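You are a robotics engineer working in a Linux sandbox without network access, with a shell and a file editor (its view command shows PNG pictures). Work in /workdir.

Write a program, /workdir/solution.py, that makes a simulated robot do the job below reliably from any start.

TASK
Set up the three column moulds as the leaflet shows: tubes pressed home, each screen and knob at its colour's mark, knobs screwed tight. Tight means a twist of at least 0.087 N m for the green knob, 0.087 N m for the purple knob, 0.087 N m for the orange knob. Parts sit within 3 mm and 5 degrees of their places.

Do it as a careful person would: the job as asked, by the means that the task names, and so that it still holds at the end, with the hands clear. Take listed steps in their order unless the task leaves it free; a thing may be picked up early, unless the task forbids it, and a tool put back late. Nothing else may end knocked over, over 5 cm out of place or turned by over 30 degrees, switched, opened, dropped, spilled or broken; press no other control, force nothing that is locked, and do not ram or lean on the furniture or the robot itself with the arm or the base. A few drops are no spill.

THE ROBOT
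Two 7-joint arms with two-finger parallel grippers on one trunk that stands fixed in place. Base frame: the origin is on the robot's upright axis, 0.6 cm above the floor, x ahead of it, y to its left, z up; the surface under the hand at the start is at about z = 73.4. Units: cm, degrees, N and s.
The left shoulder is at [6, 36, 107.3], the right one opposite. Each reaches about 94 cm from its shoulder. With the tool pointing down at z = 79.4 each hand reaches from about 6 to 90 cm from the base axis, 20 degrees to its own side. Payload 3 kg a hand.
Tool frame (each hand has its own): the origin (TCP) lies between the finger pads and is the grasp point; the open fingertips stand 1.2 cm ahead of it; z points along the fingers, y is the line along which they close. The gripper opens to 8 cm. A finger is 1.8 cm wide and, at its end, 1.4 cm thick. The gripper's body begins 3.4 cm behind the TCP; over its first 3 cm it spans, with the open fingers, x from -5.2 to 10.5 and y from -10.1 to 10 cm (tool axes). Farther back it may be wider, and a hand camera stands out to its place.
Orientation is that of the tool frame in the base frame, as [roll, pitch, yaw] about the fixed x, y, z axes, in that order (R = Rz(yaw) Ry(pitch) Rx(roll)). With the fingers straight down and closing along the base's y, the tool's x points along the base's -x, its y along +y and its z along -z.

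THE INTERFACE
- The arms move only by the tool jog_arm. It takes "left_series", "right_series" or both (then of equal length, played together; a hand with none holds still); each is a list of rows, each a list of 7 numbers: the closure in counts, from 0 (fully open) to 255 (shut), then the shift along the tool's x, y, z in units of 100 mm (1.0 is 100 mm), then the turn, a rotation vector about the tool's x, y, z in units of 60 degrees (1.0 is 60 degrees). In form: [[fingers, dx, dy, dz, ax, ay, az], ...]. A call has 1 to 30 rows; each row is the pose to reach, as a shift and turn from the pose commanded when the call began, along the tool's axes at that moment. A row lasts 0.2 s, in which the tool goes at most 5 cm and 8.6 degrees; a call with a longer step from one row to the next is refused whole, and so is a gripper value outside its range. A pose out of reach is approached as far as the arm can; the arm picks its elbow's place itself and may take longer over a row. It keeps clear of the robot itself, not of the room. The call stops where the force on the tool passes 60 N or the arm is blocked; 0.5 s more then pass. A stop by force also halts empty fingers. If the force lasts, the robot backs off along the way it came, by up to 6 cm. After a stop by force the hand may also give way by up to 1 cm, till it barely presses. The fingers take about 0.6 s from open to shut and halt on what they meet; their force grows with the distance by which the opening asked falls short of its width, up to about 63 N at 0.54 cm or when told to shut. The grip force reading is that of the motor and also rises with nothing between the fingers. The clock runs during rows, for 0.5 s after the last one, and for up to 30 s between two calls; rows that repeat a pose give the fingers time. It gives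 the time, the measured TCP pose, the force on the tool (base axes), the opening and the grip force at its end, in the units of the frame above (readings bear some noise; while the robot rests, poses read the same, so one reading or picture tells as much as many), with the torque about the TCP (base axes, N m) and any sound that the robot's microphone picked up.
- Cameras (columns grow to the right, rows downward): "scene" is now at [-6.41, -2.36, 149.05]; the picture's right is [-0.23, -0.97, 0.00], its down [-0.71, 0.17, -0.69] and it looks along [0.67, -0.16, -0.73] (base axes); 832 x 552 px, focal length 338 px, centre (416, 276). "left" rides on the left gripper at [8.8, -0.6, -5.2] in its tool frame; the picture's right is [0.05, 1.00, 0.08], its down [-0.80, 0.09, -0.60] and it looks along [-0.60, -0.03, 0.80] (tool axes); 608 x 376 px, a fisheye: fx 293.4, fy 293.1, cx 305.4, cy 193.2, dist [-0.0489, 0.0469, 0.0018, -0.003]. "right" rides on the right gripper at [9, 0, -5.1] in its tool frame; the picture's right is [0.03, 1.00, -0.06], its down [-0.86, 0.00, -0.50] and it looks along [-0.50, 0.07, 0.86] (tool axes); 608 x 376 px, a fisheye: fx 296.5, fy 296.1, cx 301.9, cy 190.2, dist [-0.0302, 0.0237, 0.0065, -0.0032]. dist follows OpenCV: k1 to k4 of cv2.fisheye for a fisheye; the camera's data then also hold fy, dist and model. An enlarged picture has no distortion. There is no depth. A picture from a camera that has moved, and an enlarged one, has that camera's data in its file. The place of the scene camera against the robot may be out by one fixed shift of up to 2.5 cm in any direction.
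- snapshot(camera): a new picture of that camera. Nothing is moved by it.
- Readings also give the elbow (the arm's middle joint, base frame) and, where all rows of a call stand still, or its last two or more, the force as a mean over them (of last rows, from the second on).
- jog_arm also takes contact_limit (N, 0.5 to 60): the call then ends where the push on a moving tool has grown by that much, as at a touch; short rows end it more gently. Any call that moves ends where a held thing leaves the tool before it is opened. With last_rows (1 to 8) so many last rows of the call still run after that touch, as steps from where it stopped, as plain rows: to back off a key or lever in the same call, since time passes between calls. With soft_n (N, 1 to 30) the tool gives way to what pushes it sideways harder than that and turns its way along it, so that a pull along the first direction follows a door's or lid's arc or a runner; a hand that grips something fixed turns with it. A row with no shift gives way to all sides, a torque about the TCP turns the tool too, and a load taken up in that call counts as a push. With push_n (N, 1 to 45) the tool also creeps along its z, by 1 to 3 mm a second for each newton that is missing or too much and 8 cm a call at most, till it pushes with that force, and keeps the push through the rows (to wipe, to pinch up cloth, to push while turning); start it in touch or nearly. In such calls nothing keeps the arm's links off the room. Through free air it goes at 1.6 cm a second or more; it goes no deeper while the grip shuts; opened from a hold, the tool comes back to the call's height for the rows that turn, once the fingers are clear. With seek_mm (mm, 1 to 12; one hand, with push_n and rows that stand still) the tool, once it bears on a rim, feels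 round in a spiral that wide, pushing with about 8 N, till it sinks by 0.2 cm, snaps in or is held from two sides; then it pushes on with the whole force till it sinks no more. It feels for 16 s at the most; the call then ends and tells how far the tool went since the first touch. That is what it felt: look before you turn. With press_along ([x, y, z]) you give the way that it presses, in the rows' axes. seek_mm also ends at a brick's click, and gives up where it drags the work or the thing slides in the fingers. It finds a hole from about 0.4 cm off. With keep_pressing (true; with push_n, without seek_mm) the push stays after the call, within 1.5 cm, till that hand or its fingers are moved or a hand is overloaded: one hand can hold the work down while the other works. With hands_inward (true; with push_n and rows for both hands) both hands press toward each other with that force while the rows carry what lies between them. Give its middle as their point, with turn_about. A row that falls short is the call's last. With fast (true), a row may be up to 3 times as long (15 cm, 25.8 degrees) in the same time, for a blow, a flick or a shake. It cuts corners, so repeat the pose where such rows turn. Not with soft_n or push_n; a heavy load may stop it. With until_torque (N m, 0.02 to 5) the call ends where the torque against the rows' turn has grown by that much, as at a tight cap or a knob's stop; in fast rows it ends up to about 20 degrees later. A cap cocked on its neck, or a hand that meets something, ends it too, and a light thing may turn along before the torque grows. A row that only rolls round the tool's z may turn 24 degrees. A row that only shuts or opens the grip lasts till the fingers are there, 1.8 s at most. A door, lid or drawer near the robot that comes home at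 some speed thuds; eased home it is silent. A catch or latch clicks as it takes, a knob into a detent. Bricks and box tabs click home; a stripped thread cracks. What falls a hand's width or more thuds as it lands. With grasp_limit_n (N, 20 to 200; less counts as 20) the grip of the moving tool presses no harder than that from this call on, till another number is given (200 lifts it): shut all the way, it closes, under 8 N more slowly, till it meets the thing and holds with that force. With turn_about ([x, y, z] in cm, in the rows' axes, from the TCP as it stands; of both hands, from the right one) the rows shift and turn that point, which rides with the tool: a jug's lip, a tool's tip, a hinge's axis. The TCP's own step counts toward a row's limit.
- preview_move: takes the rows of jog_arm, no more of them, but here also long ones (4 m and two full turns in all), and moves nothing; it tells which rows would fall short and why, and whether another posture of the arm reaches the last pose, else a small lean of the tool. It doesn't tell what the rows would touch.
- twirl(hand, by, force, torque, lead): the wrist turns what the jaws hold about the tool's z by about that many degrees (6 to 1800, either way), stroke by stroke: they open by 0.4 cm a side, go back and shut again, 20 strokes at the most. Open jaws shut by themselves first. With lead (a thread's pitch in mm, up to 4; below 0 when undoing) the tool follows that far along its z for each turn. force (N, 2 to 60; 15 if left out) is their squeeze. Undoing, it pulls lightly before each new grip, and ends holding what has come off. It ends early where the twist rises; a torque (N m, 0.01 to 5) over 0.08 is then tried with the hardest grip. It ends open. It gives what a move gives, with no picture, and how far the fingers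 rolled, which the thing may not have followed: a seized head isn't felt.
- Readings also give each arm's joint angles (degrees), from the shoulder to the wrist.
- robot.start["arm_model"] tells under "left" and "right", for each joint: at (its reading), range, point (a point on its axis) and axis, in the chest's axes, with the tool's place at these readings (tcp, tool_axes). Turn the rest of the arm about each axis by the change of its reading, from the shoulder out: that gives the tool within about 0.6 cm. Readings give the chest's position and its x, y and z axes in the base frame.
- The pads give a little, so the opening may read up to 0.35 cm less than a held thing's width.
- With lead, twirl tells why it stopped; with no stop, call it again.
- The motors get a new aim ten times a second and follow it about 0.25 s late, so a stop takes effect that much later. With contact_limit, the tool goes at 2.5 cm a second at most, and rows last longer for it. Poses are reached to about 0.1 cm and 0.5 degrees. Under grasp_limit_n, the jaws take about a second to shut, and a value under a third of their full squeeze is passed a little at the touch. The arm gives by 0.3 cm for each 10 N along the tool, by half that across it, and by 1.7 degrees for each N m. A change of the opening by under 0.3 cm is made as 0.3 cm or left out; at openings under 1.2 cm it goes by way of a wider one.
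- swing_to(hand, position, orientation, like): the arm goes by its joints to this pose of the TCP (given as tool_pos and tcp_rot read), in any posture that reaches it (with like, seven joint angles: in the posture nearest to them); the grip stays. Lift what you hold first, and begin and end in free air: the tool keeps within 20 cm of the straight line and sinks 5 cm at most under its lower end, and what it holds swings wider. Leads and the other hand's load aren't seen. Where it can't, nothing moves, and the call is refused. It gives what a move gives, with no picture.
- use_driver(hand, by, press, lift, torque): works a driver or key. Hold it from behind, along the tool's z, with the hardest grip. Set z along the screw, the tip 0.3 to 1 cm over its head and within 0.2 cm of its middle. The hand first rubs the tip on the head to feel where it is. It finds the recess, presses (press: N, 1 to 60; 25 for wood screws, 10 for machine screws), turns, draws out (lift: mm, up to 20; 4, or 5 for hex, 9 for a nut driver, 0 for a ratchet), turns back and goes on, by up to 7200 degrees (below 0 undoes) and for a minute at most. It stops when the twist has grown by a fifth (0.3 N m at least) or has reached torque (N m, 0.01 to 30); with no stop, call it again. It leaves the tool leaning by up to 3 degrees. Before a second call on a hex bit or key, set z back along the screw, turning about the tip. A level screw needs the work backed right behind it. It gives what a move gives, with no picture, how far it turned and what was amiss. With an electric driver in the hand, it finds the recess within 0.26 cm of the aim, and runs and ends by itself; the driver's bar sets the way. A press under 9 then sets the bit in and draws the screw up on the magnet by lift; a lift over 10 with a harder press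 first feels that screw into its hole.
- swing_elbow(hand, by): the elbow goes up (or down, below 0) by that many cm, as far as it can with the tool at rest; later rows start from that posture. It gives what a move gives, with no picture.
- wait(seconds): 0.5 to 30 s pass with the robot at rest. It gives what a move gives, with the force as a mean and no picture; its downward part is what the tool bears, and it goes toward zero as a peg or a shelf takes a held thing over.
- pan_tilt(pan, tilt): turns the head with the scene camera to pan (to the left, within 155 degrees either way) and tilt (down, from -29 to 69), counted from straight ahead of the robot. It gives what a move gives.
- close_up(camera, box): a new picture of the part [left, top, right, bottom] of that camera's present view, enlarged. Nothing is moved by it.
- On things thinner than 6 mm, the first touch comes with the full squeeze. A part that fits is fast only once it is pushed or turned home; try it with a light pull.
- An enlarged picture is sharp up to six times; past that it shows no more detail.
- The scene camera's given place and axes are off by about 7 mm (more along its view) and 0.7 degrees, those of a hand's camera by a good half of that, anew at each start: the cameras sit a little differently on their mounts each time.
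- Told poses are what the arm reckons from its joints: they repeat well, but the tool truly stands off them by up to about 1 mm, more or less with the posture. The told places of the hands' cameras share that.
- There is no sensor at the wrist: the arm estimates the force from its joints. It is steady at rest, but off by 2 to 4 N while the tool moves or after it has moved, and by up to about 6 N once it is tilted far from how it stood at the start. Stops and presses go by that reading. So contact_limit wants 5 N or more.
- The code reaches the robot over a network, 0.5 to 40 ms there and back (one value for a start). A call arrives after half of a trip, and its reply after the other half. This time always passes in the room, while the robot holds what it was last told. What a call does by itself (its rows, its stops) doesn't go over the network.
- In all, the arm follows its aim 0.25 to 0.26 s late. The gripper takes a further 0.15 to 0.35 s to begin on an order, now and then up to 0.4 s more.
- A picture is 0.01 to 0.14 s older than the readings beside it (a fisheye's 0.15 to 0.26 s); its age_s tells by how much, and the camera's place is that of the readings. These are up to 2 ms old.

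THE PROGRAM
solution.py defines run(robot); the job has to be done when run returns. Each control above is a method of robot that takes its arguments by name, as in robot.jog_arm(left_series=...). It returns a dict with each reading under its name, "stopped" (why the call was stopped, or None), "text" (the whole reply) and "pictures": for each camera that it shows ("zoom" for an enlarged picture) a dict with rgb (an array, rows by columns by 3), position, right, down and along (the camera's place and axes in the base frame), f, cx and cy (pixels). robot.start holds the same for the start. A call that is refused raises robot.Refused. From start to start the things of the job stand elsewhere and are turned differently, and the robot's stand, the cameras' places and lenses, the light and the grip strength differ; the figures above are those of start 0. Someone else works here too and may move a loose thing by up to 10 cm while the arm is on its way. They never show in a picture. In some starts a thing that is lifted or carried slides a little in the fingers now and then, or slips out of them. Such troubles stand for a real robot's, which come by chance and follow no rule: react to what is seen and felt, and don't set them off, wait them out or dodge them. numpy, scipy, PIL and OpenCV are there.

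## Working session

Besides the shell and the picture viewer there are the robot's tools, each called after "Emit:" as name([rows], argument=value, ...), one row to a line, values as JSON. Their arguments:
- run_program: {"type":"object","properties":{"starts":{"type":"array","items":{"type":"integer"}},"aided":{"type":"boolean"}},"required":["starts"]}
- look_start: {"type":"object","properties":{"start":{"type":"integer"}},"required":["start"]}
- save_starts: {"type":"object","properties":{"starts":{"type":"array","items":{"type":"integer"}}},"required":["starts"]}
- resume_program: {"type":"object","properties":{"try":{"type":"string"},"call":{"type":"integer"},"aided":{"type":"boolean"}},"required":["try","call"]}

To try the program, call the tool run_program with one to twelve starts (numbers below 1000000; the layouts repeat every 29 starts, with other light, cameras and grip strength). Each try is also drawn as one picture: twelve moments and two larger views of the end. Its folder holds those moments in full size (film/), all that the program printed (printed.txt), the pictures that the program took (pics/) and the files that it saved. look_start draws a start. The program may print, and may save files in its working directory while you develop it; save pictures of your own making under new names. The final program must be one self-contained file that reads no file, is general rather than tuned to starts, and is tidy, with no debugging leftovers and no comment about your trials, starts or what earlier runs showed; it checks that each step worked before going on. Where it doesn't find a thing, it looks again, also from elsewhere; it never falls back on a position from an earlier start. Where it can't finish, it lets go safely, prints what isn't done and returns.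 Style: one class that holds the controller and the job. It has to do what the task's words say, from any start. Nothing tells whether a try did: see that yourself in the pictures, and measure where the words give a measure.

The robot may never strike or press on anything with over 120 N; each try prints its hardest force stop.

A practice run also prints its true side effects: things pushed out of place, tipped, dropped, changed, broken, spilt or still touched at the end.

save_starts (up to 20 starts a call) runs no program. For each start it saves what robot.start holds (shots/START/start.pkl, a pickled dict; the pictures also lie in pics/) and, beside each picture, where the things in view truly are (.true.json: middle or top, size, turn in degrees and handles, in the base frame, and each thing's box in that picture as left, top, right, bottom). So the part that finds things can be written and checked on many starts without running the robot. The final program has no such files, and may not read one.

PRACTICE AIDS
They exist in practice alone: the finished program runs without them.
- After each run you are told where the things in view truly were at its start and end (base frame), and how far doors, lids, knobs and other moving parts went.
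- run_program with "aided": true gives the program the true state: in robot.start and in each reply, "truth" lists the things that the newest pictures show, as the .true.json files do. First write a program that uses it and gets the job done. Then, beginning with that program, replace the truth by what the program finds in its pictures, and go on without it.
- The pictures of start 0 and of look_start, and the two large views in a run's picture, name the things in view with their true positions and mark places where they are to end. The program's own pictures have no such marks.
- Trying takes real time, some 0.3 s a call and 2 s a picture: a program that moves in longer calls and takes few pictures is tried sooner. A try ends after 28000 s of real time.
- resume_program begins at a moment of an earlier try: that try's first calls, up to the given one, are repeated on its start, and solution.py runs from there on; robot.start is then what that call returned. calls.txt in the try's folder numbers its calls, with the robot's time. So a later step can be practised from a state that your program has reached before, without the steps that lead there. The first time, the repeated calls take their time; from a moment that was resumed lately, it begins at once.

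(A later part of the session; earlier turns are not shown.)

```bash
cd /workdir && ls && wc -l src/*.py && cat build.py
```

```text
bak
build.py
dev
pics
runs
shots
solution.py
src
start0
tools
  144 src/a_head.py
  385 src/b_vision.py
  235 src/c_plan.py
  805 src/d_job.py
   46 src/z_dev.py
 1615 total
import sys
dev='final' not in sys.argv
s=''.join(open(f'/workdir/src/{n}.py').read() for n in ('a_head','b_vision','c_plan','d_job'))
if dev: s=s.replace('#DEVMETHODS\n',open('/workdir/src/z_dev.py').read())
else: s=''.join(l for l in s.splitlines(True) if not l.rstrip().endswith(('#dev','#DEVMETHODS')))
open('/workdir/solution.py','w').write(s);compile(s,'solution.py','exec');print(len(s.splitlines()),'lines')
import dis,builtins,re,types
g={};code=compile(s,'solution.py','exec');exec(code,g)
def walk(c):
    for i in dis.get_instructions(c):
        if i.opname=='LOAD_GLOBAL' and i.argval not in g and not hasattr(builtins,i.argval): print('UNDEFINED',i.argval,c.co_name)
    for k in c.co_consts:
        if isinstance(k,types.CodeType): walk(k)
walk(code)
init=s[s.index('def __init__'):s.index('def run(self')]
for a in sorted(set(re.findall(r'self\.(\w+)',s))):
    if not hasattr(g['MouldSetter'],a) and 'self.'+a not in init: print('NO ATTR',a)
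for n in re.findall(r'def (\w+)',s)+re.findall(r'^([A-Z_]+) =',s,re.M):
    if len(re.findall(r'\b'+n+r'\b',s))<2 and n!='__init__': print('UNUSED',n)
if not dev:
    for k,l in enumerate(s.splitlines()):
        if len(l)>120: print('LONG',k+1,len(l))
```

```bash
cd /workdir && cat src/a_head.py && cat src/c_plan.py
```

```text
"""Sets up the three column moulds: cups, tubes, screens, guides and knobs, in the leaflet's order.

Lengths are in cm, angles in degrees, forces in N, twists in N m. A pose is a 4 x 4 matrix. Every part is
round: its own frame has the origin in the middle of its underside and z along its axis.
"""
import itertools
from collections import Counter
from types import SimpleNamespace as Record

import cv2
import numpy as np
from scipy.optimize import least_squares
from scipy.spatial import cKDTree
from scipy.spatial.transform import Rotation

# The kit at its nominal size; the actual size is measured on the base plate.
# rims: circular edges (radius, z); walls: cylinders seen in outline (radius, z from, z to);
# solids: what blocks the view (inner radius, outer radius, z from, z to); paint: where its colour shows.
SHAPES = {
    "ring": dict(radius=3.6, height=2.5, paint=(3.4, 2.5), walls=[],
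                 rims=[(3.6, 2.5), (3.16, 2.5), (3.6, 1.6), (2.96, 1.6)],
                 solids=[(2.96, 3.6, 1.6, 2.3), (3.16, 3.6, 2.2, 2.5)]),
    "cup": dict(radius=2.91, height=2.6, paint=(1.6, 1.3), walls=[(2.91, 0.15, 2.6)],
                rims=[(2.91, 2.6), (2.54, 2.42), (2.91, 0.13)],
                solids=[(2.54, 2.91, 0.13, 2.42), (2.73, 2.91, 2.3, 2.6), (-1, 2.91, 0.13, 0.5)]),
    "tube": dict(radius=2.5, height=11.5, paint=(1.5, 6.0), walls=[(2.5, 0.2, 11.3)],
                 rims=[(2.48, 11.45), (2.3, 11.5), (2.49, 0.05)], solids=[(2.3, 2.48, 0.05, 11.45)]),
    "screen": dict(radius=2.14, height=16.5, paint=(0.25, 1.2), walls=[(0.3, 2.5, 16.3), (0.55, 0.6, 1.9)],
                   rims=[(2.14, 0.5), (1.89, 0.5), (2.14, 0.0), (0.3, 15.3), (0.205, 16.5)],
                   solids=[(1.89, 2.14, 0, 0.5), (-1, 0.55, 0, 2.0), (-1, 0.3, 0, 16.4)]),
    "guide": dict(radius=2.91, height=2.0, paint=(2.55, 1.25), walls=[(2.91, 0, 1.3), (0.9, 1.3, 2.0)],
                  rims=[(2.91, 1.3), (2.15, 1.3), (2.91, 0.0), (0.9, 2.0), (0.36, 2.0)],
                  solids=[(2.15, 2.91, 0.9, 1.3), (2.56, 2.91, 0, 1.0), (0.36, 0.9, 0.9, 2.0)]),
    "knob": dict(radius=1.37, height=2.5, paint=(0.6, 1.8), walls=[(1.37, 1.2, 2.2), (0.8, 0, 1.2)],
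                 rims=[(1.37, 2.2), (1.07, 2.5), (1.37, 1.2), (0.8, 0.0)],
                 solids=[(-1, 1.37, 1.2, 2.2), (-1, 1.07, 2.1, 2.5), (-1, 0.8, 0, 1.3)]),
}
# seat: height of the fitted part over the table; entry: how much higher it first meets the column;
# play: how far off the column's axis it may look when it is home; width: where the fingers take it;
# grips: heights on its axis for the grasp point, the best first; falls: the tilts at which it rests after a fall.
STEPS = {
    "cup": Record(seat=1.6, entry=0.9, play=0.3, width=5.82, grips=(2.6, 1.8, 0.8), falls=(90, 180, 12, 24)),
    "tube": Record(seat=2.1, entry=2.1, play=0.4, width=5.0, grips=(10.2, 2.5), falls=(90,)),
    "screen": Record(seat=2.05, entry=11.55, play=0.5, width=0.6, grips=(14.9, 10.0, 5.0), falls=(96.5,)),
    "guide": Record(seat=12.7, entry=5.9, play=0.45, width=5.82, grips=(1.7, 0.3), falls=(180, 12, 24)),
    "knob": Record(seat=18.25, entry=0.4, play=1.2, width=2.7, grips=(2.0, 0.8), falls=(64, 180, 90)),
}
COLOURED = ("screen", "knob")
HUES = {"green": (-0.13, 0.77, -0.63), "purple": (0.16, -0.77, 0.62), "orange": (0.62, 0.15, -0.77)}
PLATE = Record(front=-6.5, back=4.8, side=15.4, top=1.6, label=-5.2, spacing=10.0)
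THREAD = Record(pitch=0.1, travel=0.66, tight=0.087)
TABLE_HEIGHT = 73.9
WORK_AREA = Record(x=(43.0, 105.0), y=(-70.0, 38.0))

# How far the palm lies behind the grasp point; the gripper's body and camera as boxes (two corners) in the tool frame.
PALM = 3.35
HAND_BOXES = [((-2.4, -10.3, -6.0), (2.4, 10.3, -PALM)), ((-3.2, -10.3, -11.0), (3.2, 10.3, -5.0)),
              ((-5.2, -2.4, -9.5), (0.0, 2.4, -5.4)), ((7.2, -2.7, -8.5), (11.7, 2.7, -3.5)),
              ((0.0, -2.7, -13.0), (11.7, 2.7, -6.5))]
FULL_GAP = 8.0
HOVER = 5.5
ARM_RADIUS = 5.5
ARM_GIVE = 0.06
LEANS = (0, 6, 12, 18, 25, 30, 35, 40, 45, 56, 75, 90, 100, 112, 125, 135, 145, 160, 180)
AZIMUTH_STEP = 7.5
# How much of its margins the hand may give up to get at an awkward part: at first, and as a last resort.
SQUEEZE, LAST_SQUEEZE = 0.35, 0.78
# Poses in free air (position, azimuth, lean): out of the way, and next to where the hands pass a part.
PARKING = {"left": ((38, 62, 112), 35, 0), "right": ((28, -72, 112), -55, 0)}
MEETING = {"left": ((57, 4, 112), 0, 0), "right": ((57, -4, 112), 0, 0)}
# Where each hand looks at the plate from to calibrate its camera: place against the plate, azimuth, lean.
VIEWPOINTS = {
    "right": [((-9, -12, 23), 0, 0), ((-10, -8, 23), 100, 0), ((-20, 0, 25), 10, 24),
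              ((-9, 10, 23), 0, 0), ((-10, 4, 23), -65, 0), ((-16, 0, 24), 0, -22)],
    "left": [((-16, 6, 22), 45, 0), ((-8, 6, 24), 0, 24), ((-8, 6, 24), -45, 24),
             ((-12, 14, 22), -135, 0), ((-8, 18, 22), -165, 0)],
}
UP = np.array([0.0, 0.0, 1.0])


class Setback(Exception):
    """A step did not work; the message says which."""


def frame(position=(0, 0, 0), turn=(0, 0, 0)):
    """The pose, or stack of poses, with this position and rotation vector."""
    position, turn = np.broadcast_arrays(np.asarray(position, float), np.radians(turn))
    pose = np.tile(np.eye(4), position.shape[:-1] + (1, 1))
    pose[..., :3, :3] = Rotation.from_rotvec(turn.reshape(-1, 3).copy()).as_matrix().reshape(turn.shape + (3,))
    pose[..., :3, 3] = position
    return pose


def apply(pose, points):
    return np.asarray(points) @ np.swapaxes(pose[..., :3, :3], -1, -2) + (
        pose[:3, 3] if pose.ndim == 2 else pose[:, None, :3, 3])


def raised(pose, height):
    return frame(np.multiply.outer(height, UP)) @ pose


def unit(vectors):
    return vectors / (np.linalg.norm(vectors, axis=-1, keepdims=True) + 1e-12)


def angle_between(a, b):
    return np.degrees(np.arccos(np.clip((unit(a) * unit(b)).sum(-1), -1, 1)))


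def tilt_of(pose):
    return angle_between(pose[..., :3, 2], UP)


def turn_onto(a, b):
    """The shortest rotation vector that takes direction a to direction b."""
    return unit(np.cross(a, b)) * angle_between(a, b)


def wrapped(angle):
    return (angle + 180) % 360 - 180


def turn_of(pose):
    return np.degrees(Rotation.from_matrix(pose[..., :3, :3]).as_rotvec())


def grid(*axes):
    return np.stack(np.meshgrid(*axes, indexing="ij"), -1).reshape(-1, len(axes)).astype(float)


def span(half, step):
    return step * np.arange(-round(half / step), round(half / step) + 1)


def circle(radius, height, count=12, start=0.0):
    angle = start + np.linspace(0, 2 * np.pi, count, endpoint=False)
    return np.c_[radius * np.cos(angle), radius * np.sin(angle), np.full(count, height)]


def scaled_shape(kind, size):
    return Record(**{name: np.asarray(value, float) * size for name, value in SHAPES[kind].items()})


def read_arm(start, hand):
    """The lengths of an arm and the range of its last joint."""
    model = start["arm_model"][hand]
    points, axis = np.array(model["point"]), np.array(model["tool_axes"][2])
    shoulder, elbow, wrist = points[0], points[3], points[4]
    return Record(shoulder=start["chest position"] + shoulder @ np.array(start["chest axes"]),
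                  side=np.sign(shoulder[1]), roll=np.array(model["range"][6]),
                  upper=np.linalg.norm(elbow - shoulder), fore=np.linalg.norm(wrist - elbow),
                  hand=(model["tcp"] - wrist) @ axis, offset=np.linalg.norm(np.cross(model["tcp"] - wrist, axis)),
                  crank=np.arccos(abs(unit(wrist - elbow) @ model["axis"][4])))


def posture(arm, tools):
    """The elbow-up posture for each tool pose: balls that enclose the forearm, and what is left of its ranges."""
    axis = tools[:, :3, 2]
    knuckle = tools[:, :3, 3] - arm.hand * axis
    heading, above = unit((knuckle - arm.shoulder) * (1, 1, 0)), UP
    for _ in range(4):
        across = unit(np.cross(axis, np.cross(heading + 0.3 * above, axis)))
        wrist = knuckle - arm.offset * across
        reach = np.linalg.norm(wrist - arm.shoulder, axis=1)
        line = unit(wrist - arm.shoulder)
        above = unit(UP - line * line[:, 2:])
        bend = np.arccos(np.clip((arm.fore ** 2 + reach ** 2 - arm.upper ** 2) / (2 * arm.fore * reach), -1, 1))
        heading = line * np.cos(bend + arm.crank)[:, None] - above * np.sin(bend + arm.crank)[:, None]
    hinge = np.cross(across, axis)
    twist = angle_between(hinge, np.cross(above, line))
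    flex = angle_between(heading, axis) * np.sign((heading * across).sum(1))
    roll = arm.side * np.degrees(np.arctan2(-(tools[:, :3, 0] * hinge).sum(1), -(tools[:, :3, 0] * across).sum(1)))
    roll = wrapped(roll - arm.roll.mean())
    stretch = arm.fore + arm.upper - reach
    slack = np.min([stretch - 0.5, 10 * (stretch - 0.18), reach - 30, (flex + 12 - twist / 2) / 8, (150 - flex) / 8,
                    (85 - twist) / 25, (np.ptp(arm.roll) / 2 - 12 - abs(roll)) / 8], axis=0)
    balls = [knuckle + step * axis for step in (-3, 3, 8)] + [wrist - step * heading for step in (0, 7, 14, 21, 28)]
    balls += [wrist - step * heading - 7.5 * arm.side * hinge for step in (2, 9, 16)]
    return Record(slack=slack, stretch=stretch, roll=-arm.side * roll, balls=np.stack(balls, 1))


def easy_angles(arm, tool):
    """Joint angles of a relaxed elbow-up posture that faces the tool's place."""
    x, y, _ = tool[:3, 3] - arm.shoulder
    bearing = float(np.degrees(np.arctan2(-arm.side * y, x)))
    return [0.6 * bearing, -10, 0.4 * bearing, 125, float(angle_between(tool[:3, 2], -UP)), 65, -20]


def within_reach(arm, tools):
    """The tool poses, drawn in where they would straighten the arm, since a straight elbow may lock."""
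    lack = np.maximum(0.12 - posture(arm, tools).stretch, 0)
    return frame(lack[:, None] * unit(arm.shoulder - tools[:, :3, 3])) @ tools


def pointing(position, azimuth, lean):
    """A tool pose with the fingers down, leaning toward the azimuth; the camera is on the opposite side."""
    return frame(position, np.multiply.outer(azimuth, UP)) @ frame(turn=np.multiply.outer(180.0 - lean, (0, 1, 0)))


def surface(kind, size):
    """Points that cover a part closely enough to keep the hand off it."""
    shape = scaled_shape(kind, size)
    rings = list(shape.rims) + [(radius, height) for radius, low, high in shape.walls
                                for height in np.arange(low + 1.5, high, 1.5)]
    return np.vstack([circle(radius, height, 12 if radius > 1 else 4) for radius, height in rings])


def finger_boxes(gap):
    return [((-0.9, low, back), (0.9, low + thickness, front))
            for thickness, back, front in ((1.8, -0.8, 1.2), (2.7, -3.4, -0.8))
            for low in (gap / 2, -gap / 2 - thickness)]


def part_boxes(kind, size):
    """Boxes in a part's own frame that enclose it."""
    shape = scaled_shape(kind, size)
    sections = [(shape.radius, 2.0), (0.3, shape.height)] if kind == "screen" else [(shape.radius, shape.height)]
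    return [((-radius, -radius, 0), (radius, radius, height)) for radius, height in sections]


def box_distance(poses, boxes, points):
    """For each pose, how far the boxes in its frame stay from the nearest of the points."""
    boxes = np.asarray(boxes, np.float32)
    nearest = np.full(len(poses), 9.0)
    for k in np.array_split(np.arange(len(poses)), len(poses) // 48 + 1):
        offsets = (points - poses[k, None, :3, 3]).astype(np.float32)
        near = ((offsets ** 2).sum(2) < (np.linalg.norm(abs(boxes).max((0, 1))) + 3) ** 2).any(0)
        x, y, z = np.einsum("npj,nji->inp", offsets[:, near], poses[k, :3, :3].astype(np.float32), optimize=True)
        for (cx, cy, cz), (hx, hy, hz) in zip(boxes.mean(1), np.ptp(boxes, axis=1) / 2):
            outside = np.maximum(np.maximum(abs(x - cx) - hx, abs(y - cy) - hy), abs(z - cz) - hz)
            nearest[k] = np.minimum(nearest[k], outside.min(1, initial=9.0))
    return nearest


def lowest(poses, boxes):
    corners = np.vstack([grid(*np.transpose(box)) for box in boxes])
    return (poses[:, 2, :3] @ corners.T).min(1) + poses[:, 2, 3]


def room(arm, tools, gap, obstacles, table):
    """What is left at each tool pose of the arm's ranges and of the margins to the obstacles; below 0 is too little."""
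    stance, fingers = posture(arm, tools), finger_boxes(gap)
    left = np.min([stance.slack, lowest(tools, HAND_BOXES) - table - 0.7, 50 * (lowest(tools, fingers) - table - 0.15),
                   stance.balls[..., 2].min(1) - table - ARM_RADIUS - 1], axis=0)
    k = left > -LAST_SQUEEZE
    if k.any():
        balls = cKDTree(obstacles).query(stance.balls[k], distance_upper_bound=12)[0].min(1)
        left[k] = np.min([left[k], balls - ARM_RADIUS - 1.5, box_distance(tools[k], HAND_BOXES, obstacles) - 1.0,
                          2 * (box_distance(tools[k], fingers, obstacles) - 0.4)], axis=0)
    left[~k] -= 5
    return left


def grasp_poses(grasps):
    """The tool poses in a part's frame for grasps, each given as (height, lean)."""
    return pointing(np.outer(grasps[:, 0], UP), 0 * grasps[:, 0], grasps[:, 1])


def grasps_for(kind, size):
    """The grasps at which a part stays clear of the gripper's body."""
    grasps = grid(np.array(STEPS[kind].grips) * size, sorted({sign * lean for lean in LEANS for sign in (-1, 1)}))
    return grasps[box_distance(grasp_poses(grasps), HAND_BOXES, surface(kind, size)) > 0.3]


def leave_top_free(kind, size, grasps):
    """At which of the grasps the other hand can take the part by its top, with the fingers crosswise."""
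    boxes = HAND_BOXES + finger_boxes(STEPS[kind].width * size) + finger_boxes(STEPS[kind].width * size + 2.2)
    points = np.vstack([grid(*np.linspace(*box, 7).T) for box in boxes])
    taker = pointing(STEPS[kind].grips[0] * size * UP, 90, 0)
    return box_distance(grasp_poses(grasps), boxes, apply(taker, points)) > 0.3


def stances(arm, pose, grasps, rises, gap, obstacles, table, steepest, squeeze=0.0):
    """Tool poses for a part at a pose, by grasp and by azimuth round its axis, with the room and cost of each."""
    x, y, _ = (pose[:3, 3] - arm.shoulder) @ pose[:3, :3]
    azimuths = np.arange(0, 360, AZIMUTH_STEP) + (np.degrees(np.arctan2(y, x)) if abs(pose[2, 2]) > 0.8 else 0)
    height, lean = np.repeat(grasps, len(azimuths), axis=0).T
    tools = pose @ pointing(np.outer(height, UP), np.tile(azimuths, len(grasps)), lean)
    tilt, shift = angle_between(tools[:, :3, 2], -UP), np.zeros(len(tools))
    # Near the end of the arm's reach or near the table, the tips of the pads take the part.
    if squeeze:
        inward = unit(np.cross(tools[:, :3, 1], np.cross((arm.shoulder - pose[:3, 3]) * (1, 1, 0), tools[:, :3, 1])))
        stretch, most = posture(arm, tools).stretch, np.interp(tilt, (25, 30, 45), (0, 0.65, 0.6 + gap / 5.5))
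        shift = np.clip(np.maximum(np.minimum(1.3 - stretch, 0.65), 0.2 - 1.1 * stretch), 0, most)
        tools[:, :3, 3] += shift[:, None] * inward
    tools[:, 2, 3] += np.clip(table + 0.3 - lowest(tools, finger_boxes(gap)), 0, 0.6)
    left = np.where((tilt < steepest) & (abs(tools[:, 2, 1]) < 0.3), 9.0, -9.0)
    for rise in rises:
        k = left > -squeeze
        if k.any():
            left[k] = np.minimum(left[k], room(arm, raised(tools[k], rise), gap, obstacles, table))
    cost = tilt / 12 + 1.5 * np.clip(1.5 - left, 0, 2) ** 2 + abs(posture(arm, tools).roll + 30 * arm.side) / 120
    cost = np.where(left > -squeeze, cost + 20 * np.maximum(-left, 0) + 10 * np.maximum(shift - 0.65, 0), np.inf)
    shape = (len(grasps), len(azimuths))
    return Record(tools=tools.reshape(*shape, 4, 4), room=left.reshape(shape), cost=cost.reshape(shape))


def straight(start, goal, step):
    """Poses at most a step apart on the straight way between two poses that are turned much alike."""
    shift, turn = goal[:3, 3] - start[:3, 3], turn_of(np.linalg.inv(start) @ goal)
    count = int(max(np.linalg.norm(shift) / step, np.linalg.norm(turn) / 6)) + 1
    share = np.arange(1, count + 1)[:, None] / count
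    return frame(share * shift) @ start @ frame(turn=share * turn)


def sweep(arm, start, goal):
    """Like `straight`, for any two poses: the hand rolls the way that its last joint allows."""
    ends = np.array([start, goal])
    leans = np.array([turn_onto(-UP, end[:3, 2]) for end in ends])
    level = frame(turn=-leans) @ ends
    yaw = np.diff(np.degrees(np.arctan2(level[:, 1, 0], level[:, 0, 0])))[0]
    x, y, _ = (ends[:, :3, 3] - arm.shoulder).T
    likely = np.diff(np.degrees(np.arctan2(y, x)) - posture(arm, ends).roll)[0]
    yaw = likely + wrapped(yaw - likely)
    shift = goal[:3, 3] - start[:3, 3]
    count = int(max(np.linalg.norm(shift) / 3.5, (abs(yaw) + np.linalg.norm(leans[1] - leans[0])) / 7)) + 1
    share = np.arange(1, count + 1)[:, None] / count
    level[0, :3, 3] = 0
    return (frame(start[:3, 3] + share * shift, leans[0] + share * (leans[1] - leans[0]))
            @ frame(turn=share * yaw * UP) @ level[0])


def route(arm, start, goal, gap, obstacles, table, load=None):
    """A short and clear way up, across and down between two tool poses, or None.

    A load, given as (its boxes, its pose in the tool frame), is carried low; an empty hand keeps above all parts.
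    """
    def drawn_in(pose, distance):
        return frame(distance * unit((arm.shoulder - pose[:3, 3]) * (1, 1, 0))) @ pose

    ends = np.array([start[:3, 3], goal[:3, 3]])
    floor = ends[:, 2].min() if load or np.ptp(ends[:, :2], axis=0).max() < 2 else table + 20
    detours = grid([0, 12], [0, 12], np.arange(floor, max(table + 40, floor + 1), 2.5))
    at_ends = np.clip(room(arm, np.array([start, goal]), gap, obstacles, table), -SQUEEZE, 0) - 0.02
    best = (-0.7, None)
    for first, last, level in detours[np.argsort(detours @ (1, 1, 2), kind="stable")]:
        leave, arrive = drawn_in(start, first), drawn_in(goal, last)
        over = [raised(pose, max(level - pose[2, 3], 0)) for pose in (leave, arrive)]
        legs = [(start, leave), (leave, over[0]), over, (over[1], arrive), (arrive, goal)]
        # Each corner is repeated, so that the arm does not cut it.
        path = np.vstack([np.vstack([sweep(arm, *leg) if leg is over else straight(*leg, 2.2), [leg[1]]])
                          for leg in legs if leg is over or not np.allclose(*leg)])
        left = room(arm, path, gap, obstacles, table)
        away = np.linalg.norm(path[:, None, :2, 3] - ends[:, :2], axis=2)
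        if load and left.min() > -1:
            k = np.convolve(away.min(1) > 0.1, np.ones(3))[1:-1] > 0
            left[k] = np.minimum(left[k], box_distance(path[k] @ load[1], load[0], obstacles) - 1.0)
        wanted = np.minimum((at_ends + away / 4).min(1), 1.0)
        merit = ((left - wanted) / (1 + np.maximum(wanted, 0))).min()
        if merit > 0:
            return path
        if merit > best[0] + 0.05:
            best = (merit, path)
    return best[1]


def first_roomy(moves):
    """The first move that needs no squeezing in; failing that, the first of all, or None."""
    first = None
    for move in moves:
        if move.room >= 0:
            return move
        first = first or move
    return first


def other_hand(hand):
    return "left" if hand == "right" else "right"


def next_kind(seat):
    return next((kind for kind in STEPS if kind not in seat.parts), None)


def fits(part, seat):
    return part.colour in (None, seat.colour)
```

```bash
cd /workdir && sed -n 1,420p src/d_job.py
```

```text
class MouldSetter:
    """The controller of both arms, what it knows of the table, and the job."""

    def __init__(self, robot):
        self.robot = robot
        self.state = dict(robot.start)
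        self.arms = {hand: read_arm(robot.start, hand) for hand in ("right", "left")}
        self.openings = dict.fromkeys(self.arms, FULL_GAP)
        self.lenses = dict(robot.start["pictures"])
        self.mounts = {hand: np.linalg.inv(self.tool(hand)) @ told_pose(self.lenses[hand]) for hand in self.arms}
        self.corrections = dict.fromkeys(self.lenses, np.eye(4))
        self.table, self.size, self.plate = TABLE_HEIGHT, 0.98, None
        self.fixtures, self.bare = np.zeros((1, 3)), None
        self.seats, self.loose, self.doubted, self.dropped = [], [], [], set()
        self.held, self.snaps, self.setbacks = None, 0, 0
        self.chance = np.random.default_rng(0)

    # The job

    def run(self):
        try:
            self.find_seats()
            self.survey()
            for kind in STEPS:
                self.do_step(kind)
        except Exception as error:
            print(f"Stopped: {error}.")
            import traceback; traceback.print_exc(); self.log('CRASH', traceback.format_exc())  #dev
        self.recover()
        for seat in self.seats:
            missing = [kind for kind in STEPS if kind not in seat.parts]
            if missing:
                print(f"Not done: the {seat.colour} mould lacks its {', '.join(missing)}.")
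            elif not seat.tight:
                print(f"Not done: the {seat.colour} knob is not tight.")
        if self.seats and all(seat.tight for seat in self.seats):
            print("All three moulds are set up.")

    def do_step(self, kind):
        """Fits a part of this kind to every mould that is ready for it."""
        at_a_loss = 0
        for _ in range(20):
            ready = [seat for seat in self.seats if next_kind(seat) == kind]
            slack = [seat for seat in self.seats if "knob" in seat.parts and not seat.tight and seat.tries < 3]
            try:
                if slack:
                    self.tighten(slack[0])
                elif ready and at_a_loss < 3:
                    at_a_loss += 1
                    move = self.choose_move(kind, ready)
                    at_a_loss = 0
                    self.log_move(move)  #dev
                    self.pick(move)
                    if move.placer != move.picker:
                        self.pass_over(move)
                    self.place(move)
                else:
                    return
                self.setbacks = 0
            except Setback as setback:
                self.setbacks += 1
                print(f"Looking again: {setback}.")
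                self.log('SETBACK', setback)  #dev
                self.recover()
                self.survey()

    def pick(self, move):
        hand, part = move.picker, move.part
        self.openings[hand] = self.gap_for(part.kind, picking=True)
        self.travel(hand, raised(move.pick, HOVER))
        self.doubted.append(part)
        found = self.find_loose(hand, part)
        if not found:
            raise Setback(f"the {part.kind} is not where it was seen")
        grasp = found.pose @ np.linalg.inv(part.pose) @ move.pick
        part.pose = found.pose @ np.linalg.inv(part.pose) @ move.origin
        self.settle(hand, raised(grasp, HOVER - 1))
        if self.feel_toward(hand, grasp) > 0.4:
            raise Setback(f"the fingers met something on the way to the {part.kind}")
        self.settle(hand, grasp)
        if not self.grip(hand, part):
            self.dropped.add(part.kind)
            raise Setback(f"the fingers did not close on the {part.kind}")
        self.doubted.pop()
        self.loose = [other for other in self.loose if other is not part]
        self.follow(hand, straight(self.tool(hand), raised(grasp, HOVER), 1.5))

    def grip(self, hand, part):
        """Shuts the fingers; tells whether they now hold the part."""
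        self.set_fingers(hand, 0, grasp_limit_n=45)
        self.log_state(hand, 'gripped %.2f' % (STEPS[part.kind].width * self.size))  #dev
        if not -0.42 < self.gap(hand) - STEPS[part.kind].width * self.size < 0.35:
            return False
        self.held = Record(hand=hand, part=part, pose=np.linalg.inv(self.tool(hand)) @ part.pose)
        # The pads centre the part and square it to themselves.
        axis = self.held.pose[:3, 2]
        self.held.pose = frame(turn=turn_onto(axis, axis * (1, 0, 1))) @ self.held.pose
        self.held.pose[1, 3] = 0
        return True

    def pass_over(self, move):
        """Hands a fallen part to the other hand, which takes it by its top, with the fingers crosswise."""
        giver, taker, part = move.picker, move.placer, move.part
        side, opening = self.arms[taker].side, self.gap_for(part.kind, picking=True)
        self.travel(giver, pointing(*MEETING[giver]))
        self.swing(giver, pointing(MEETING[giver][0], 90 * side * np.sign(move.lean), np.clip(move.lean / 2, -85, 85)))
        self.set_fingers(taker, opening)
        for camera, go, distance in ((giver, self.swing, 12), (taker, self.settle, 4)):
            self.see_held(camera)
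            top = apply(part.pose, STEPS[part.kind].grips[0] * self.size * UP)
            grasp = frame(top, turn_onto(UP, part.pose[:3, 2])) @ pointing((0, 0, 0), 0, 0)
            go(taker, grasp @ frame(-distance * UP))
        self.log_state(giver, 'giver'); self.log_state(taker, 'taker')  #dev
        if not self.jog_through(taker, straight(self.tool(taker), grasp, 0.4), contact_limit=12):
            self.grip(taker, part)
        self.log_state(giver, 'giver'); self.log_state(taker, 'taker'); self.call("snapshot", camera=taker)  #dev
        free = other_hand(self.held.hand)
        self.set_fingers(free, opening)
        self.settle(free, self.tool(free) @ frame(-12 * UP), 1.0)
        self.park(free)
        self.swing(self.held.hand, pointing(*MEETING[self.held.hand]))
        if free == taker:
            raise Setback(f"the {taker} hand did not get hold of the {part.kind}")

    def place(self, move):
        hand, part, seat = move.placer, move.part, move.seat
        entry, hover = self.heights_for(part.kind, seat)
        self.travel(hand, raised(move.place, hover))
        snaps = self.snaps
        for attempt in range(4):
            mouth, home = self.aim(move)
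            self.settle(hand, raised(mouth, entry + 0.8))
            idle, deep_enough = self.force(hand), home[2, 3] + min(0.6 * entry, 0.6)
            if entry < 3 or self.feel_toward(hand, raised(mouth, entry - 2)) < 0.3:
                self.feel_toward(hand, home, beyond=0.6)
            self.log_state(hand, 'lowered %.2f' % (self.tool(hand)[2, 3] - home[2, 3]))  #dev
            if attempt and self.tool(hand)[2, 3] > deep_enough:
                self.push(hand, np.zeros((2, 6)), 10, seek_mm=4)
                self.unload(hand, idle)
                self.log_state(hand, 'sought %.2f' % (self.tool(hand)[2, 3] - home[2, 3]))  #dev
            if self.tool(hand)[2, 3] < deep_enough or not seat:
                break
            self.follow(hand, straight(self.tool(hand), raised(mouth, hover), 1.5))
        else:
            raise Setback(f"the {part.kind} did not go into its place")
        if seat and part.kind == "tube":
            self.press_home(hand, idle, snaps)
            seat.pressed = True
        self.release(hand, self.gap_for(part.kind, picking=False))
        found = self.find_fitted(hand, seat) if seat else self.find_loose(hand, part)
        if not found:
            self.dropped.add(part.kind)
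            raise Setback(f"the {part.kind} did not stay where it was put")
        if seat:
            seat.parts[part.kind] = found
        else:
            self.loose.append(found)

    def aim(self, move):
        """Sees how the part sits in the fingers and where it goes: the tool poses in line with mouth and column."""
        hand, part, seat = move.placer, move.part, move.seat
        entry = raised(move.goal, self.heights_for(part.kind, seat)[0] - 1)
        view = self.see_held(hand, apply(entry, circle(SHAPES[part.kind]["radius"] + 0.7, 0)))
        places = [move.goal[:3, 3]] * 2
        if seat:
            ring = Record(kind="ring", pose=frame(seat.position))
            top = list(seat.parts.values())[-1] if seat.parts else ring
            places = [np.r_[self.mouth_of(top, view, hand), move.goal[2, 3]]] * 2
            if part.kind == "guide":
                places[1] = np.r_[self.mouth_of(seat.parts["tube"], view, hand), move.goal[2, 3]]
        upright = frame(turn=turn_onto(part.pose[:3, 2], move.goal[:3, 2])) @ frame(-part.pose[:3, 3])
        mouth, home = frame(places) @ upright @ self.tool(hand)
        if seat and part.kind == "guide":
            # The rod would reach the palm first, so the guide is let go just over the tube and slides the rest.
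            tip = self.table + (STEPS["guide"].seat + STEPS["guide"].entry) * self.size
            home[2, 3] = max(home[2, 3], tip - PALM + 0.7)
        return mouth, home

    def see_held(self, camera, *points):
        """Notes how the held part sits in the fingers; gives the view, which also takes in the points."""
        hand, part = self.held.hand, self.held.part
        part.pose = self.tool(hand) @ self.held.pose
        view = self.look(camera, np.vstack([self.points_of(part), *points]))
        view.blockers = self.blockers(camera, part)
        tool, shape = self.tool(hand), scaled_shape(part.kind, self.size)
        found = locate(view, shape, tool @ self.held.pose, (0.3, 0.02, 0.5, 0.3, 4, 0.3), tool)
        self.log_fit('in hand', found, tool @ self.held.pose, tool)  #dev
        if found.support > 0.4:
            self.held.pose = np.linalg.inv(tool) @ found.pose
        part.pose = tool @ self.held.pose
        return view

    def mouth_of(self, part, view, hand):
        """Where this view shows the middle of the top of a fitted part."""
        view.blockers = self.blockers(hand, part)
        found = locate(view, scaled_shape(part.kind, self.size), part.pose, (0.15, 0.15, 0.01, 0, 0, 0))
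        self.log_fit('mouth ' + part.kind, found, part.pose)  #dev
        if found.support < 0.4 or np.linalg.norm(found.pose[:3, 3] - part.pose[:3, 3]) > 0.5:
            return part.pose[:2, 3]
        return (found.pose[:2, 3] + part.pose[:2, 3]) / 2

    def press_home(self, hand, idle, snaps):
        """Pushes the held tube harder step by step till it has snapped in or the push is beyond what any fit needs."""
        self.set_fingers(hand, 0, grasp_limit_n=200)
        for _ in range(22):
            snapped = self.snaps > snaps
            self.jog(hand, np.outer((0.5, 1), np.r_[-5 * ARM_GIVE * self.tool(hand)[2, :3], 0, 0, 0]))
            self.log_state(hand, 'press')  #dev
            if snapped or self.force(hand) - idle > 49:
                break
        self.unload(hand, idle)

    def tighten(self, seat):
        """Runs a knob down, then turns it under a hard push till it is down and the twist is more than the task asks.

        Only friction keeps the screen from turning along, so the push on the knob sets the twist that it gets.
        """
        seat.tries += 1
        stroke = self.plan_stroke(seat)
        hand, twists = stroke.hand, []
        self.dump(); self.log('stroke', stroke.hand, stroke.angle, stroke.tool[:3, 2])  #dev
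        self.openings[hand] = self.gap_for("knob", picking=False)
        self.travel(hand, raised(stroke.tool, HOVER))
        if self.feel_toward(hand, stroke.tool) > 0.4:
            raise self.knob_lost(seat)
        for _ in range(int(360 * THREAD.travel / THREAD.pitch / stroke.angle) + 1):
            idle = self.grip_knob(seat, stroke)
            self.push(hand, self.spin(stroke, stroke.angle), 15)
            self.let_go_of_knob(hand, idle)
            self.jog(hand, self.spin(stroke, -stroke.angle))
        for margin in (1.6, 1.3, 1.15, 1.0):
            twists += [self.firm_stroke(seat, stroke) for _ in range(3)]
            sunk = self.points_of(seat.parts["knob"])[:, 2].max() - self.feel_top(stroke)
            self.log('TWIST %.3f sunk %.2f' % (np.mean(twists), sunk), np.array(twists))  #dev
            if np.mean(twists) > margin * THREAD.tight and sunk > THREAD.travel / 2:
                seat.tight = True
                print(f"The {seat.colour} knob is tight, with a twist of about {np.mean(twists):.2f} N m.")
                self.rise(hand)
                return
        raise Setback(f"the {seat.colour} knob did not get tight")

    def firm_stroke(self, seat, stroke):
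        """Turns a knob under as hard a push as the pads bear; gives the twist, against that of the free way back."""
        hand, idle = stroke.hand, self.grip_knob(seat, stroke)
        pieces, turn, twist = min(stroke.angle // 15, 7), self.spin(stroke, 15), 0
        for turning in [0, 0] + [1] * pieces:
            slid = stroke.tool[2, 3] - self.tool(hand)[2, 3]
            deeper = np.clip(min((43 + idle - self.force(hand)) * 0.7 * ARM_GIVE, 0.8 - slid), -0.1, 0.8)
            self.jog(hand, turning * turn + np.outer((0.5, 1), np.r_[-deeper * stroke.tool[2, :3], 0, 0, 0]))
            self.log_state(hand, 'firm %d slid %.2f' % (turning, slid))  #dev
            twist += turning * self.twist(hand)
        self.let_go_of_knob(hand, idle)
        for _ in range(pieces):
            self.jog(hand, -turn)
            self.log_state(hand, 'back')  #dev
            twist -= self.twist(hand)
        return twist / pieces

    @staticmethod
    def spin(stroke, angle):
        """Rows that turn the hand clockwise round a knob's axis."""
        axis = -stroke.tool[2, :3].round(6)
        steps = int(abs(angle) / (22 if axis[2] == 1 and abs(angle) > 22 else 8)) + 1
        return np.outer(np.arange(1, steps + 1) / steps * angle, np.r_[0, 0, 0, axis])

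    def grip_knob(self, seat, stroke):
        """Grips a knob at the start of a stroke and pushes lightly on it; gives the force read before the push."""
        self.settle(stroke.hand, stroke.tool, 0.12)
        idle = self.force(stroke.hand)
        self.set_fingers(stroke.hand, 0, grasp_limit_n=200)
        self.log_state(stroke.hand, 'regrip')  #dev
        if self.gap(stroke.hand) < 0.8 * STEPS["knob"].width * self.size:
            raise self.knob_lost(seat)
        self.push(stroke.hand, np.zeros((3, 6)), 15)
        return idle

    def let_go_of_knob(self, hand, idle):
        self.unload(hand, idle)
        self.set_fingers(hand, self.gap_for("knob", picking=False))

    def knob_lost(self, seat):
        del seat.parts["knob"]
        self.dropped.add("knob")
        return Setback(f"the {seat.colour} knob is not where it was put")

    def feel_top(self, stroke):
        """The height of the knob's top, felt with the shut fingertips."""
        hand, corners = stroke.hand, apply(stroke.tool, grid((-0.9, 0.9), [0], [1.2]))
        tip = corners[corners[:, 2] < corners[:, 2].min() + 0.01].mean(0)
        above = frame(stroke.tool[:3, 3] + 1.8 * UP - tip) @ stroke.tool
        self.settle(hand, raised(stroke.tool, above[2, 3] - stroke.tool[2, 3]))
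        self.set_fingers(hand, 0)
        self.settle(hand, above)
        idle = self.force(hand)
        self.feel_toward(hand, raised(above, -1.6), beyond=0.8)
        self.push(hand, np.zeros((4, 6)), 10)
        height = self.tool(hand)[2, 3] + tip[2] - stroke.tool[2, 3]
        self.log_state(hand, 'top')  #dev
        self.unload(hand, idle)
        self.settle(hand, raised(stroke.tool, above[2, 3] - stroke.tool[2, 3]))
        self.set_fingers(hand, self.gap_for("knob", picking=False))
        return height

    def recover(self):
        """Sets down what is held, opens the hands and takes them clear of the table."""
        for action in (self.set_down, self.rise, self.park, self.swing_clear):
            for hand in self.arms:
                try:
                    action(hand)
                except Setback as setback:
                    print(f"While clearing the {hand} hand: {setback}.")

    def set_down(self, hand):
        if self.held and self.held.hand == hand:
            tool, part = self.tool(hand), self.held.part
            part.pose = tool @ self.held.pose
            for spot in self.free_spots(part)[:1]:
                self.travel(hand, frame(spot + HOVER * UP - part.pose[:3, 3]) @ tool)
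            self.feel_toward(hand, raised(self.tool(hand), -HOVER), beyond=HOVER)

    def rise(self, hand):
        if not self.is_parked(hand):
            self.unload(hand, 6)
            self.release(hand, min(self.gap(hand) + 1.3, FULL_GAP))

    def swing_clear(self, hand):
        """Parks an arm that is caught in an awkward posture, by swinging it up and back out of that posture."""
        if not self.is_parked(hand):
            tool = self.tool(hand)
            back = 12 * unit(self.arms[hand].shoulder - tool[:3, 3]) + max(self.table + 32 - tool[2, 3], 0) * UP
            self.swing(hand, frame(back) @ tool)
            self.park(hand)

    def release(self, hand, gap):
        if self.held and self.held.hand == hand:
            self.held.part.pose = self.tool(hand) @ self.held.pose
            self.held = None
        self.set_fingers(hand, gap)
        self.follow(hand, straight(self.tool(hand), raised(self.tool(hand), HOVER), 1.5))

    # Planning

    def choose_move(self, kind, seats):
        """The easiest way to fit one part; failing that, to bring it within reach or to clear the way to it.

        Parts that the growing columns are about to shut off are fetched first.
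        """
        move = first_roomy(self.fetches([part for part in self.loose if self.gets_shut_off(part, kind)]))
        if move:
            return move
        parts = [part for part in self.loose if part.kind == kind and any(fits(part, seat) for seat in seats)]
        moves = [self.plan_move(part, [(self.home_of(kind, seat), seat) for seat in seats if fits(part, seat)])
                 for part in parts]
        moves = sorted(filter(None, moves), key=lambda one: one.cost)
        move = first_roomy(itertools.chain(moves, self.fetches(parts)))
        if not move:
            raise Setback(f"there is no clear way to take a {kind}" if parts else f"a {kind} is missing")
        return move

    def gets_shut_off(self, part, kind):
        columns = [apply(self.home_of(kind, seat), surface(kind, self.size)) for seat in self.seats]
        obstacles = np.vstack([self.obstacles(*self.loose)] + columns)
        return all(self.pick_stances(hand, part, part.pose, obstacles).room.max() < 0.4 for hand in self.arms)

    def fetches(self, parts):
        """Moves that stand one of the parts on a free spot, then moves that take a neighbour out of its way."""
        for part, keep_free in itertools.chain([(part, []) for part in parts], *map(self.hindrances, parts)):
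            spots = self.free_spots(part, keep_free)
            move = self.plan_move(part, [(frame(spot), None) for spot in spots]) or self.plan_shift(part, spots)
            if move:
                yield move

    def plan_shift(self, part, spots):
        """A move that lays a fallen part down elsewhere, turned at random, for a better grasp there; or None."""
        if part.pose[2, 2] > 0.8:
            return None
        rests = lying_poses(part.kind, self.size, [180 if part.pose[2, 2] < -0.8 else STEPS[part.kind].falls[0]])
        move = self.plan_move(part, [(frame(spot) @ self.chance.choice(rests), None) for spot in spots])
        if not move and part.kind == "knob":
            # A knob is about as long as it is wide, so the fingers can take it from any side.
            middle = axis_of(part, self.size).mean(0)
            move = self.plan_move(part, [(frame(spot - 0.5 * UP), None) for spot in spots], frame(middle - 1.7 * UP))
        return move

    def hindrances(self, part):
        """The loose parts that stand in the way of this part's best grasp, each with points that mark that way."""
        options = {hand: self.pick_stances(hand, part, part.pose, self.obstacles(*self.loose)) for hand in self.arms}
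        hand = min(options, key=lambda name: options[name].cost.min())
        arm, k, gap = self.arms[hand], options[hand].cost.argmin(), self.gap_for(part.kind, picking=True)
        if np.isfinite(options[hand].cost).any():
            tools = raised(options[hand].tools.reshape(-1, 4, 4)[k], np.array([0, HOVER]))
            lane = [*apply(tools[0], circle(9, -8)), *posture(arm, tools).balls[0]]
            needed = min(options[hand].room.flat[k], 0) - 0.01
            for other in self.loose:
                if other is not part and room(arm, tools, gap, self.points_of(other), self.table).min() < needed:
                    yield other, lane

    def pick_stances(self, hand, part, pose, obstacles):
        squeeze = LAST_SQUEEZE if self.setbacks > 1 else SQUEEZE
        return stances(self.arms[hand], pose, grasps_for(part.kind, self.size), (0, HOVER),
                       self.gap_for(part.kind, picking=True), obstacles, self.table, 60, squeeze)

    def plan_move(self, part, goals, taken_as=None):
        """The cheapest hands, grasp and goal (pose, seat or None) for a part, or None."""
        grasps, best = grasps_for(part.kind, self.size), None
        origins, fallen = [part.pose if taken_as is None else taken_as], part.pose[2, 2] < 0.8
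        if part.kind == "tube" and fallen:
            origins.append(part.pose @ frame(SHAPES["tube"]["height"] * self.size * UP, (0, 180, 0)))
        pairs = itertools.product(self.arms, self.arms) if fallen else zip(self.arms, self.arms)
        for (picker, placer), origin in itertools.product(pairs, origins):
            picks, holds = self.pick_stances(picker, part, origin, self.obstacles(part)), grasps
            picks.cost += self.variation(picks.cost.shape) + 3 * (placer == "left")
            if placer != picker:
                picks.cost += np.where(leave_top_free(part.kind, self.size, grasps), 6, np.inf)[:, None]
                holds = np.tile((grasps[0, 0], 0), (len(grasps), 1))
            makeshift = holds[:, 0] != grasps[0, 0]
            for rank, (goal, seat) in enumerate(goals):
                usable = np.flatnonzero(np.isfinite(picks.cost).any(1) & ~(makeshift & bool(seat)))
                obstacles = self.obstacles(part, *(seat.parts.values() if seat else ()))
                taken = box_distance(raised(goal, [0.2]), part_boxes(part.kind, self.size), obstacles) < 0
```

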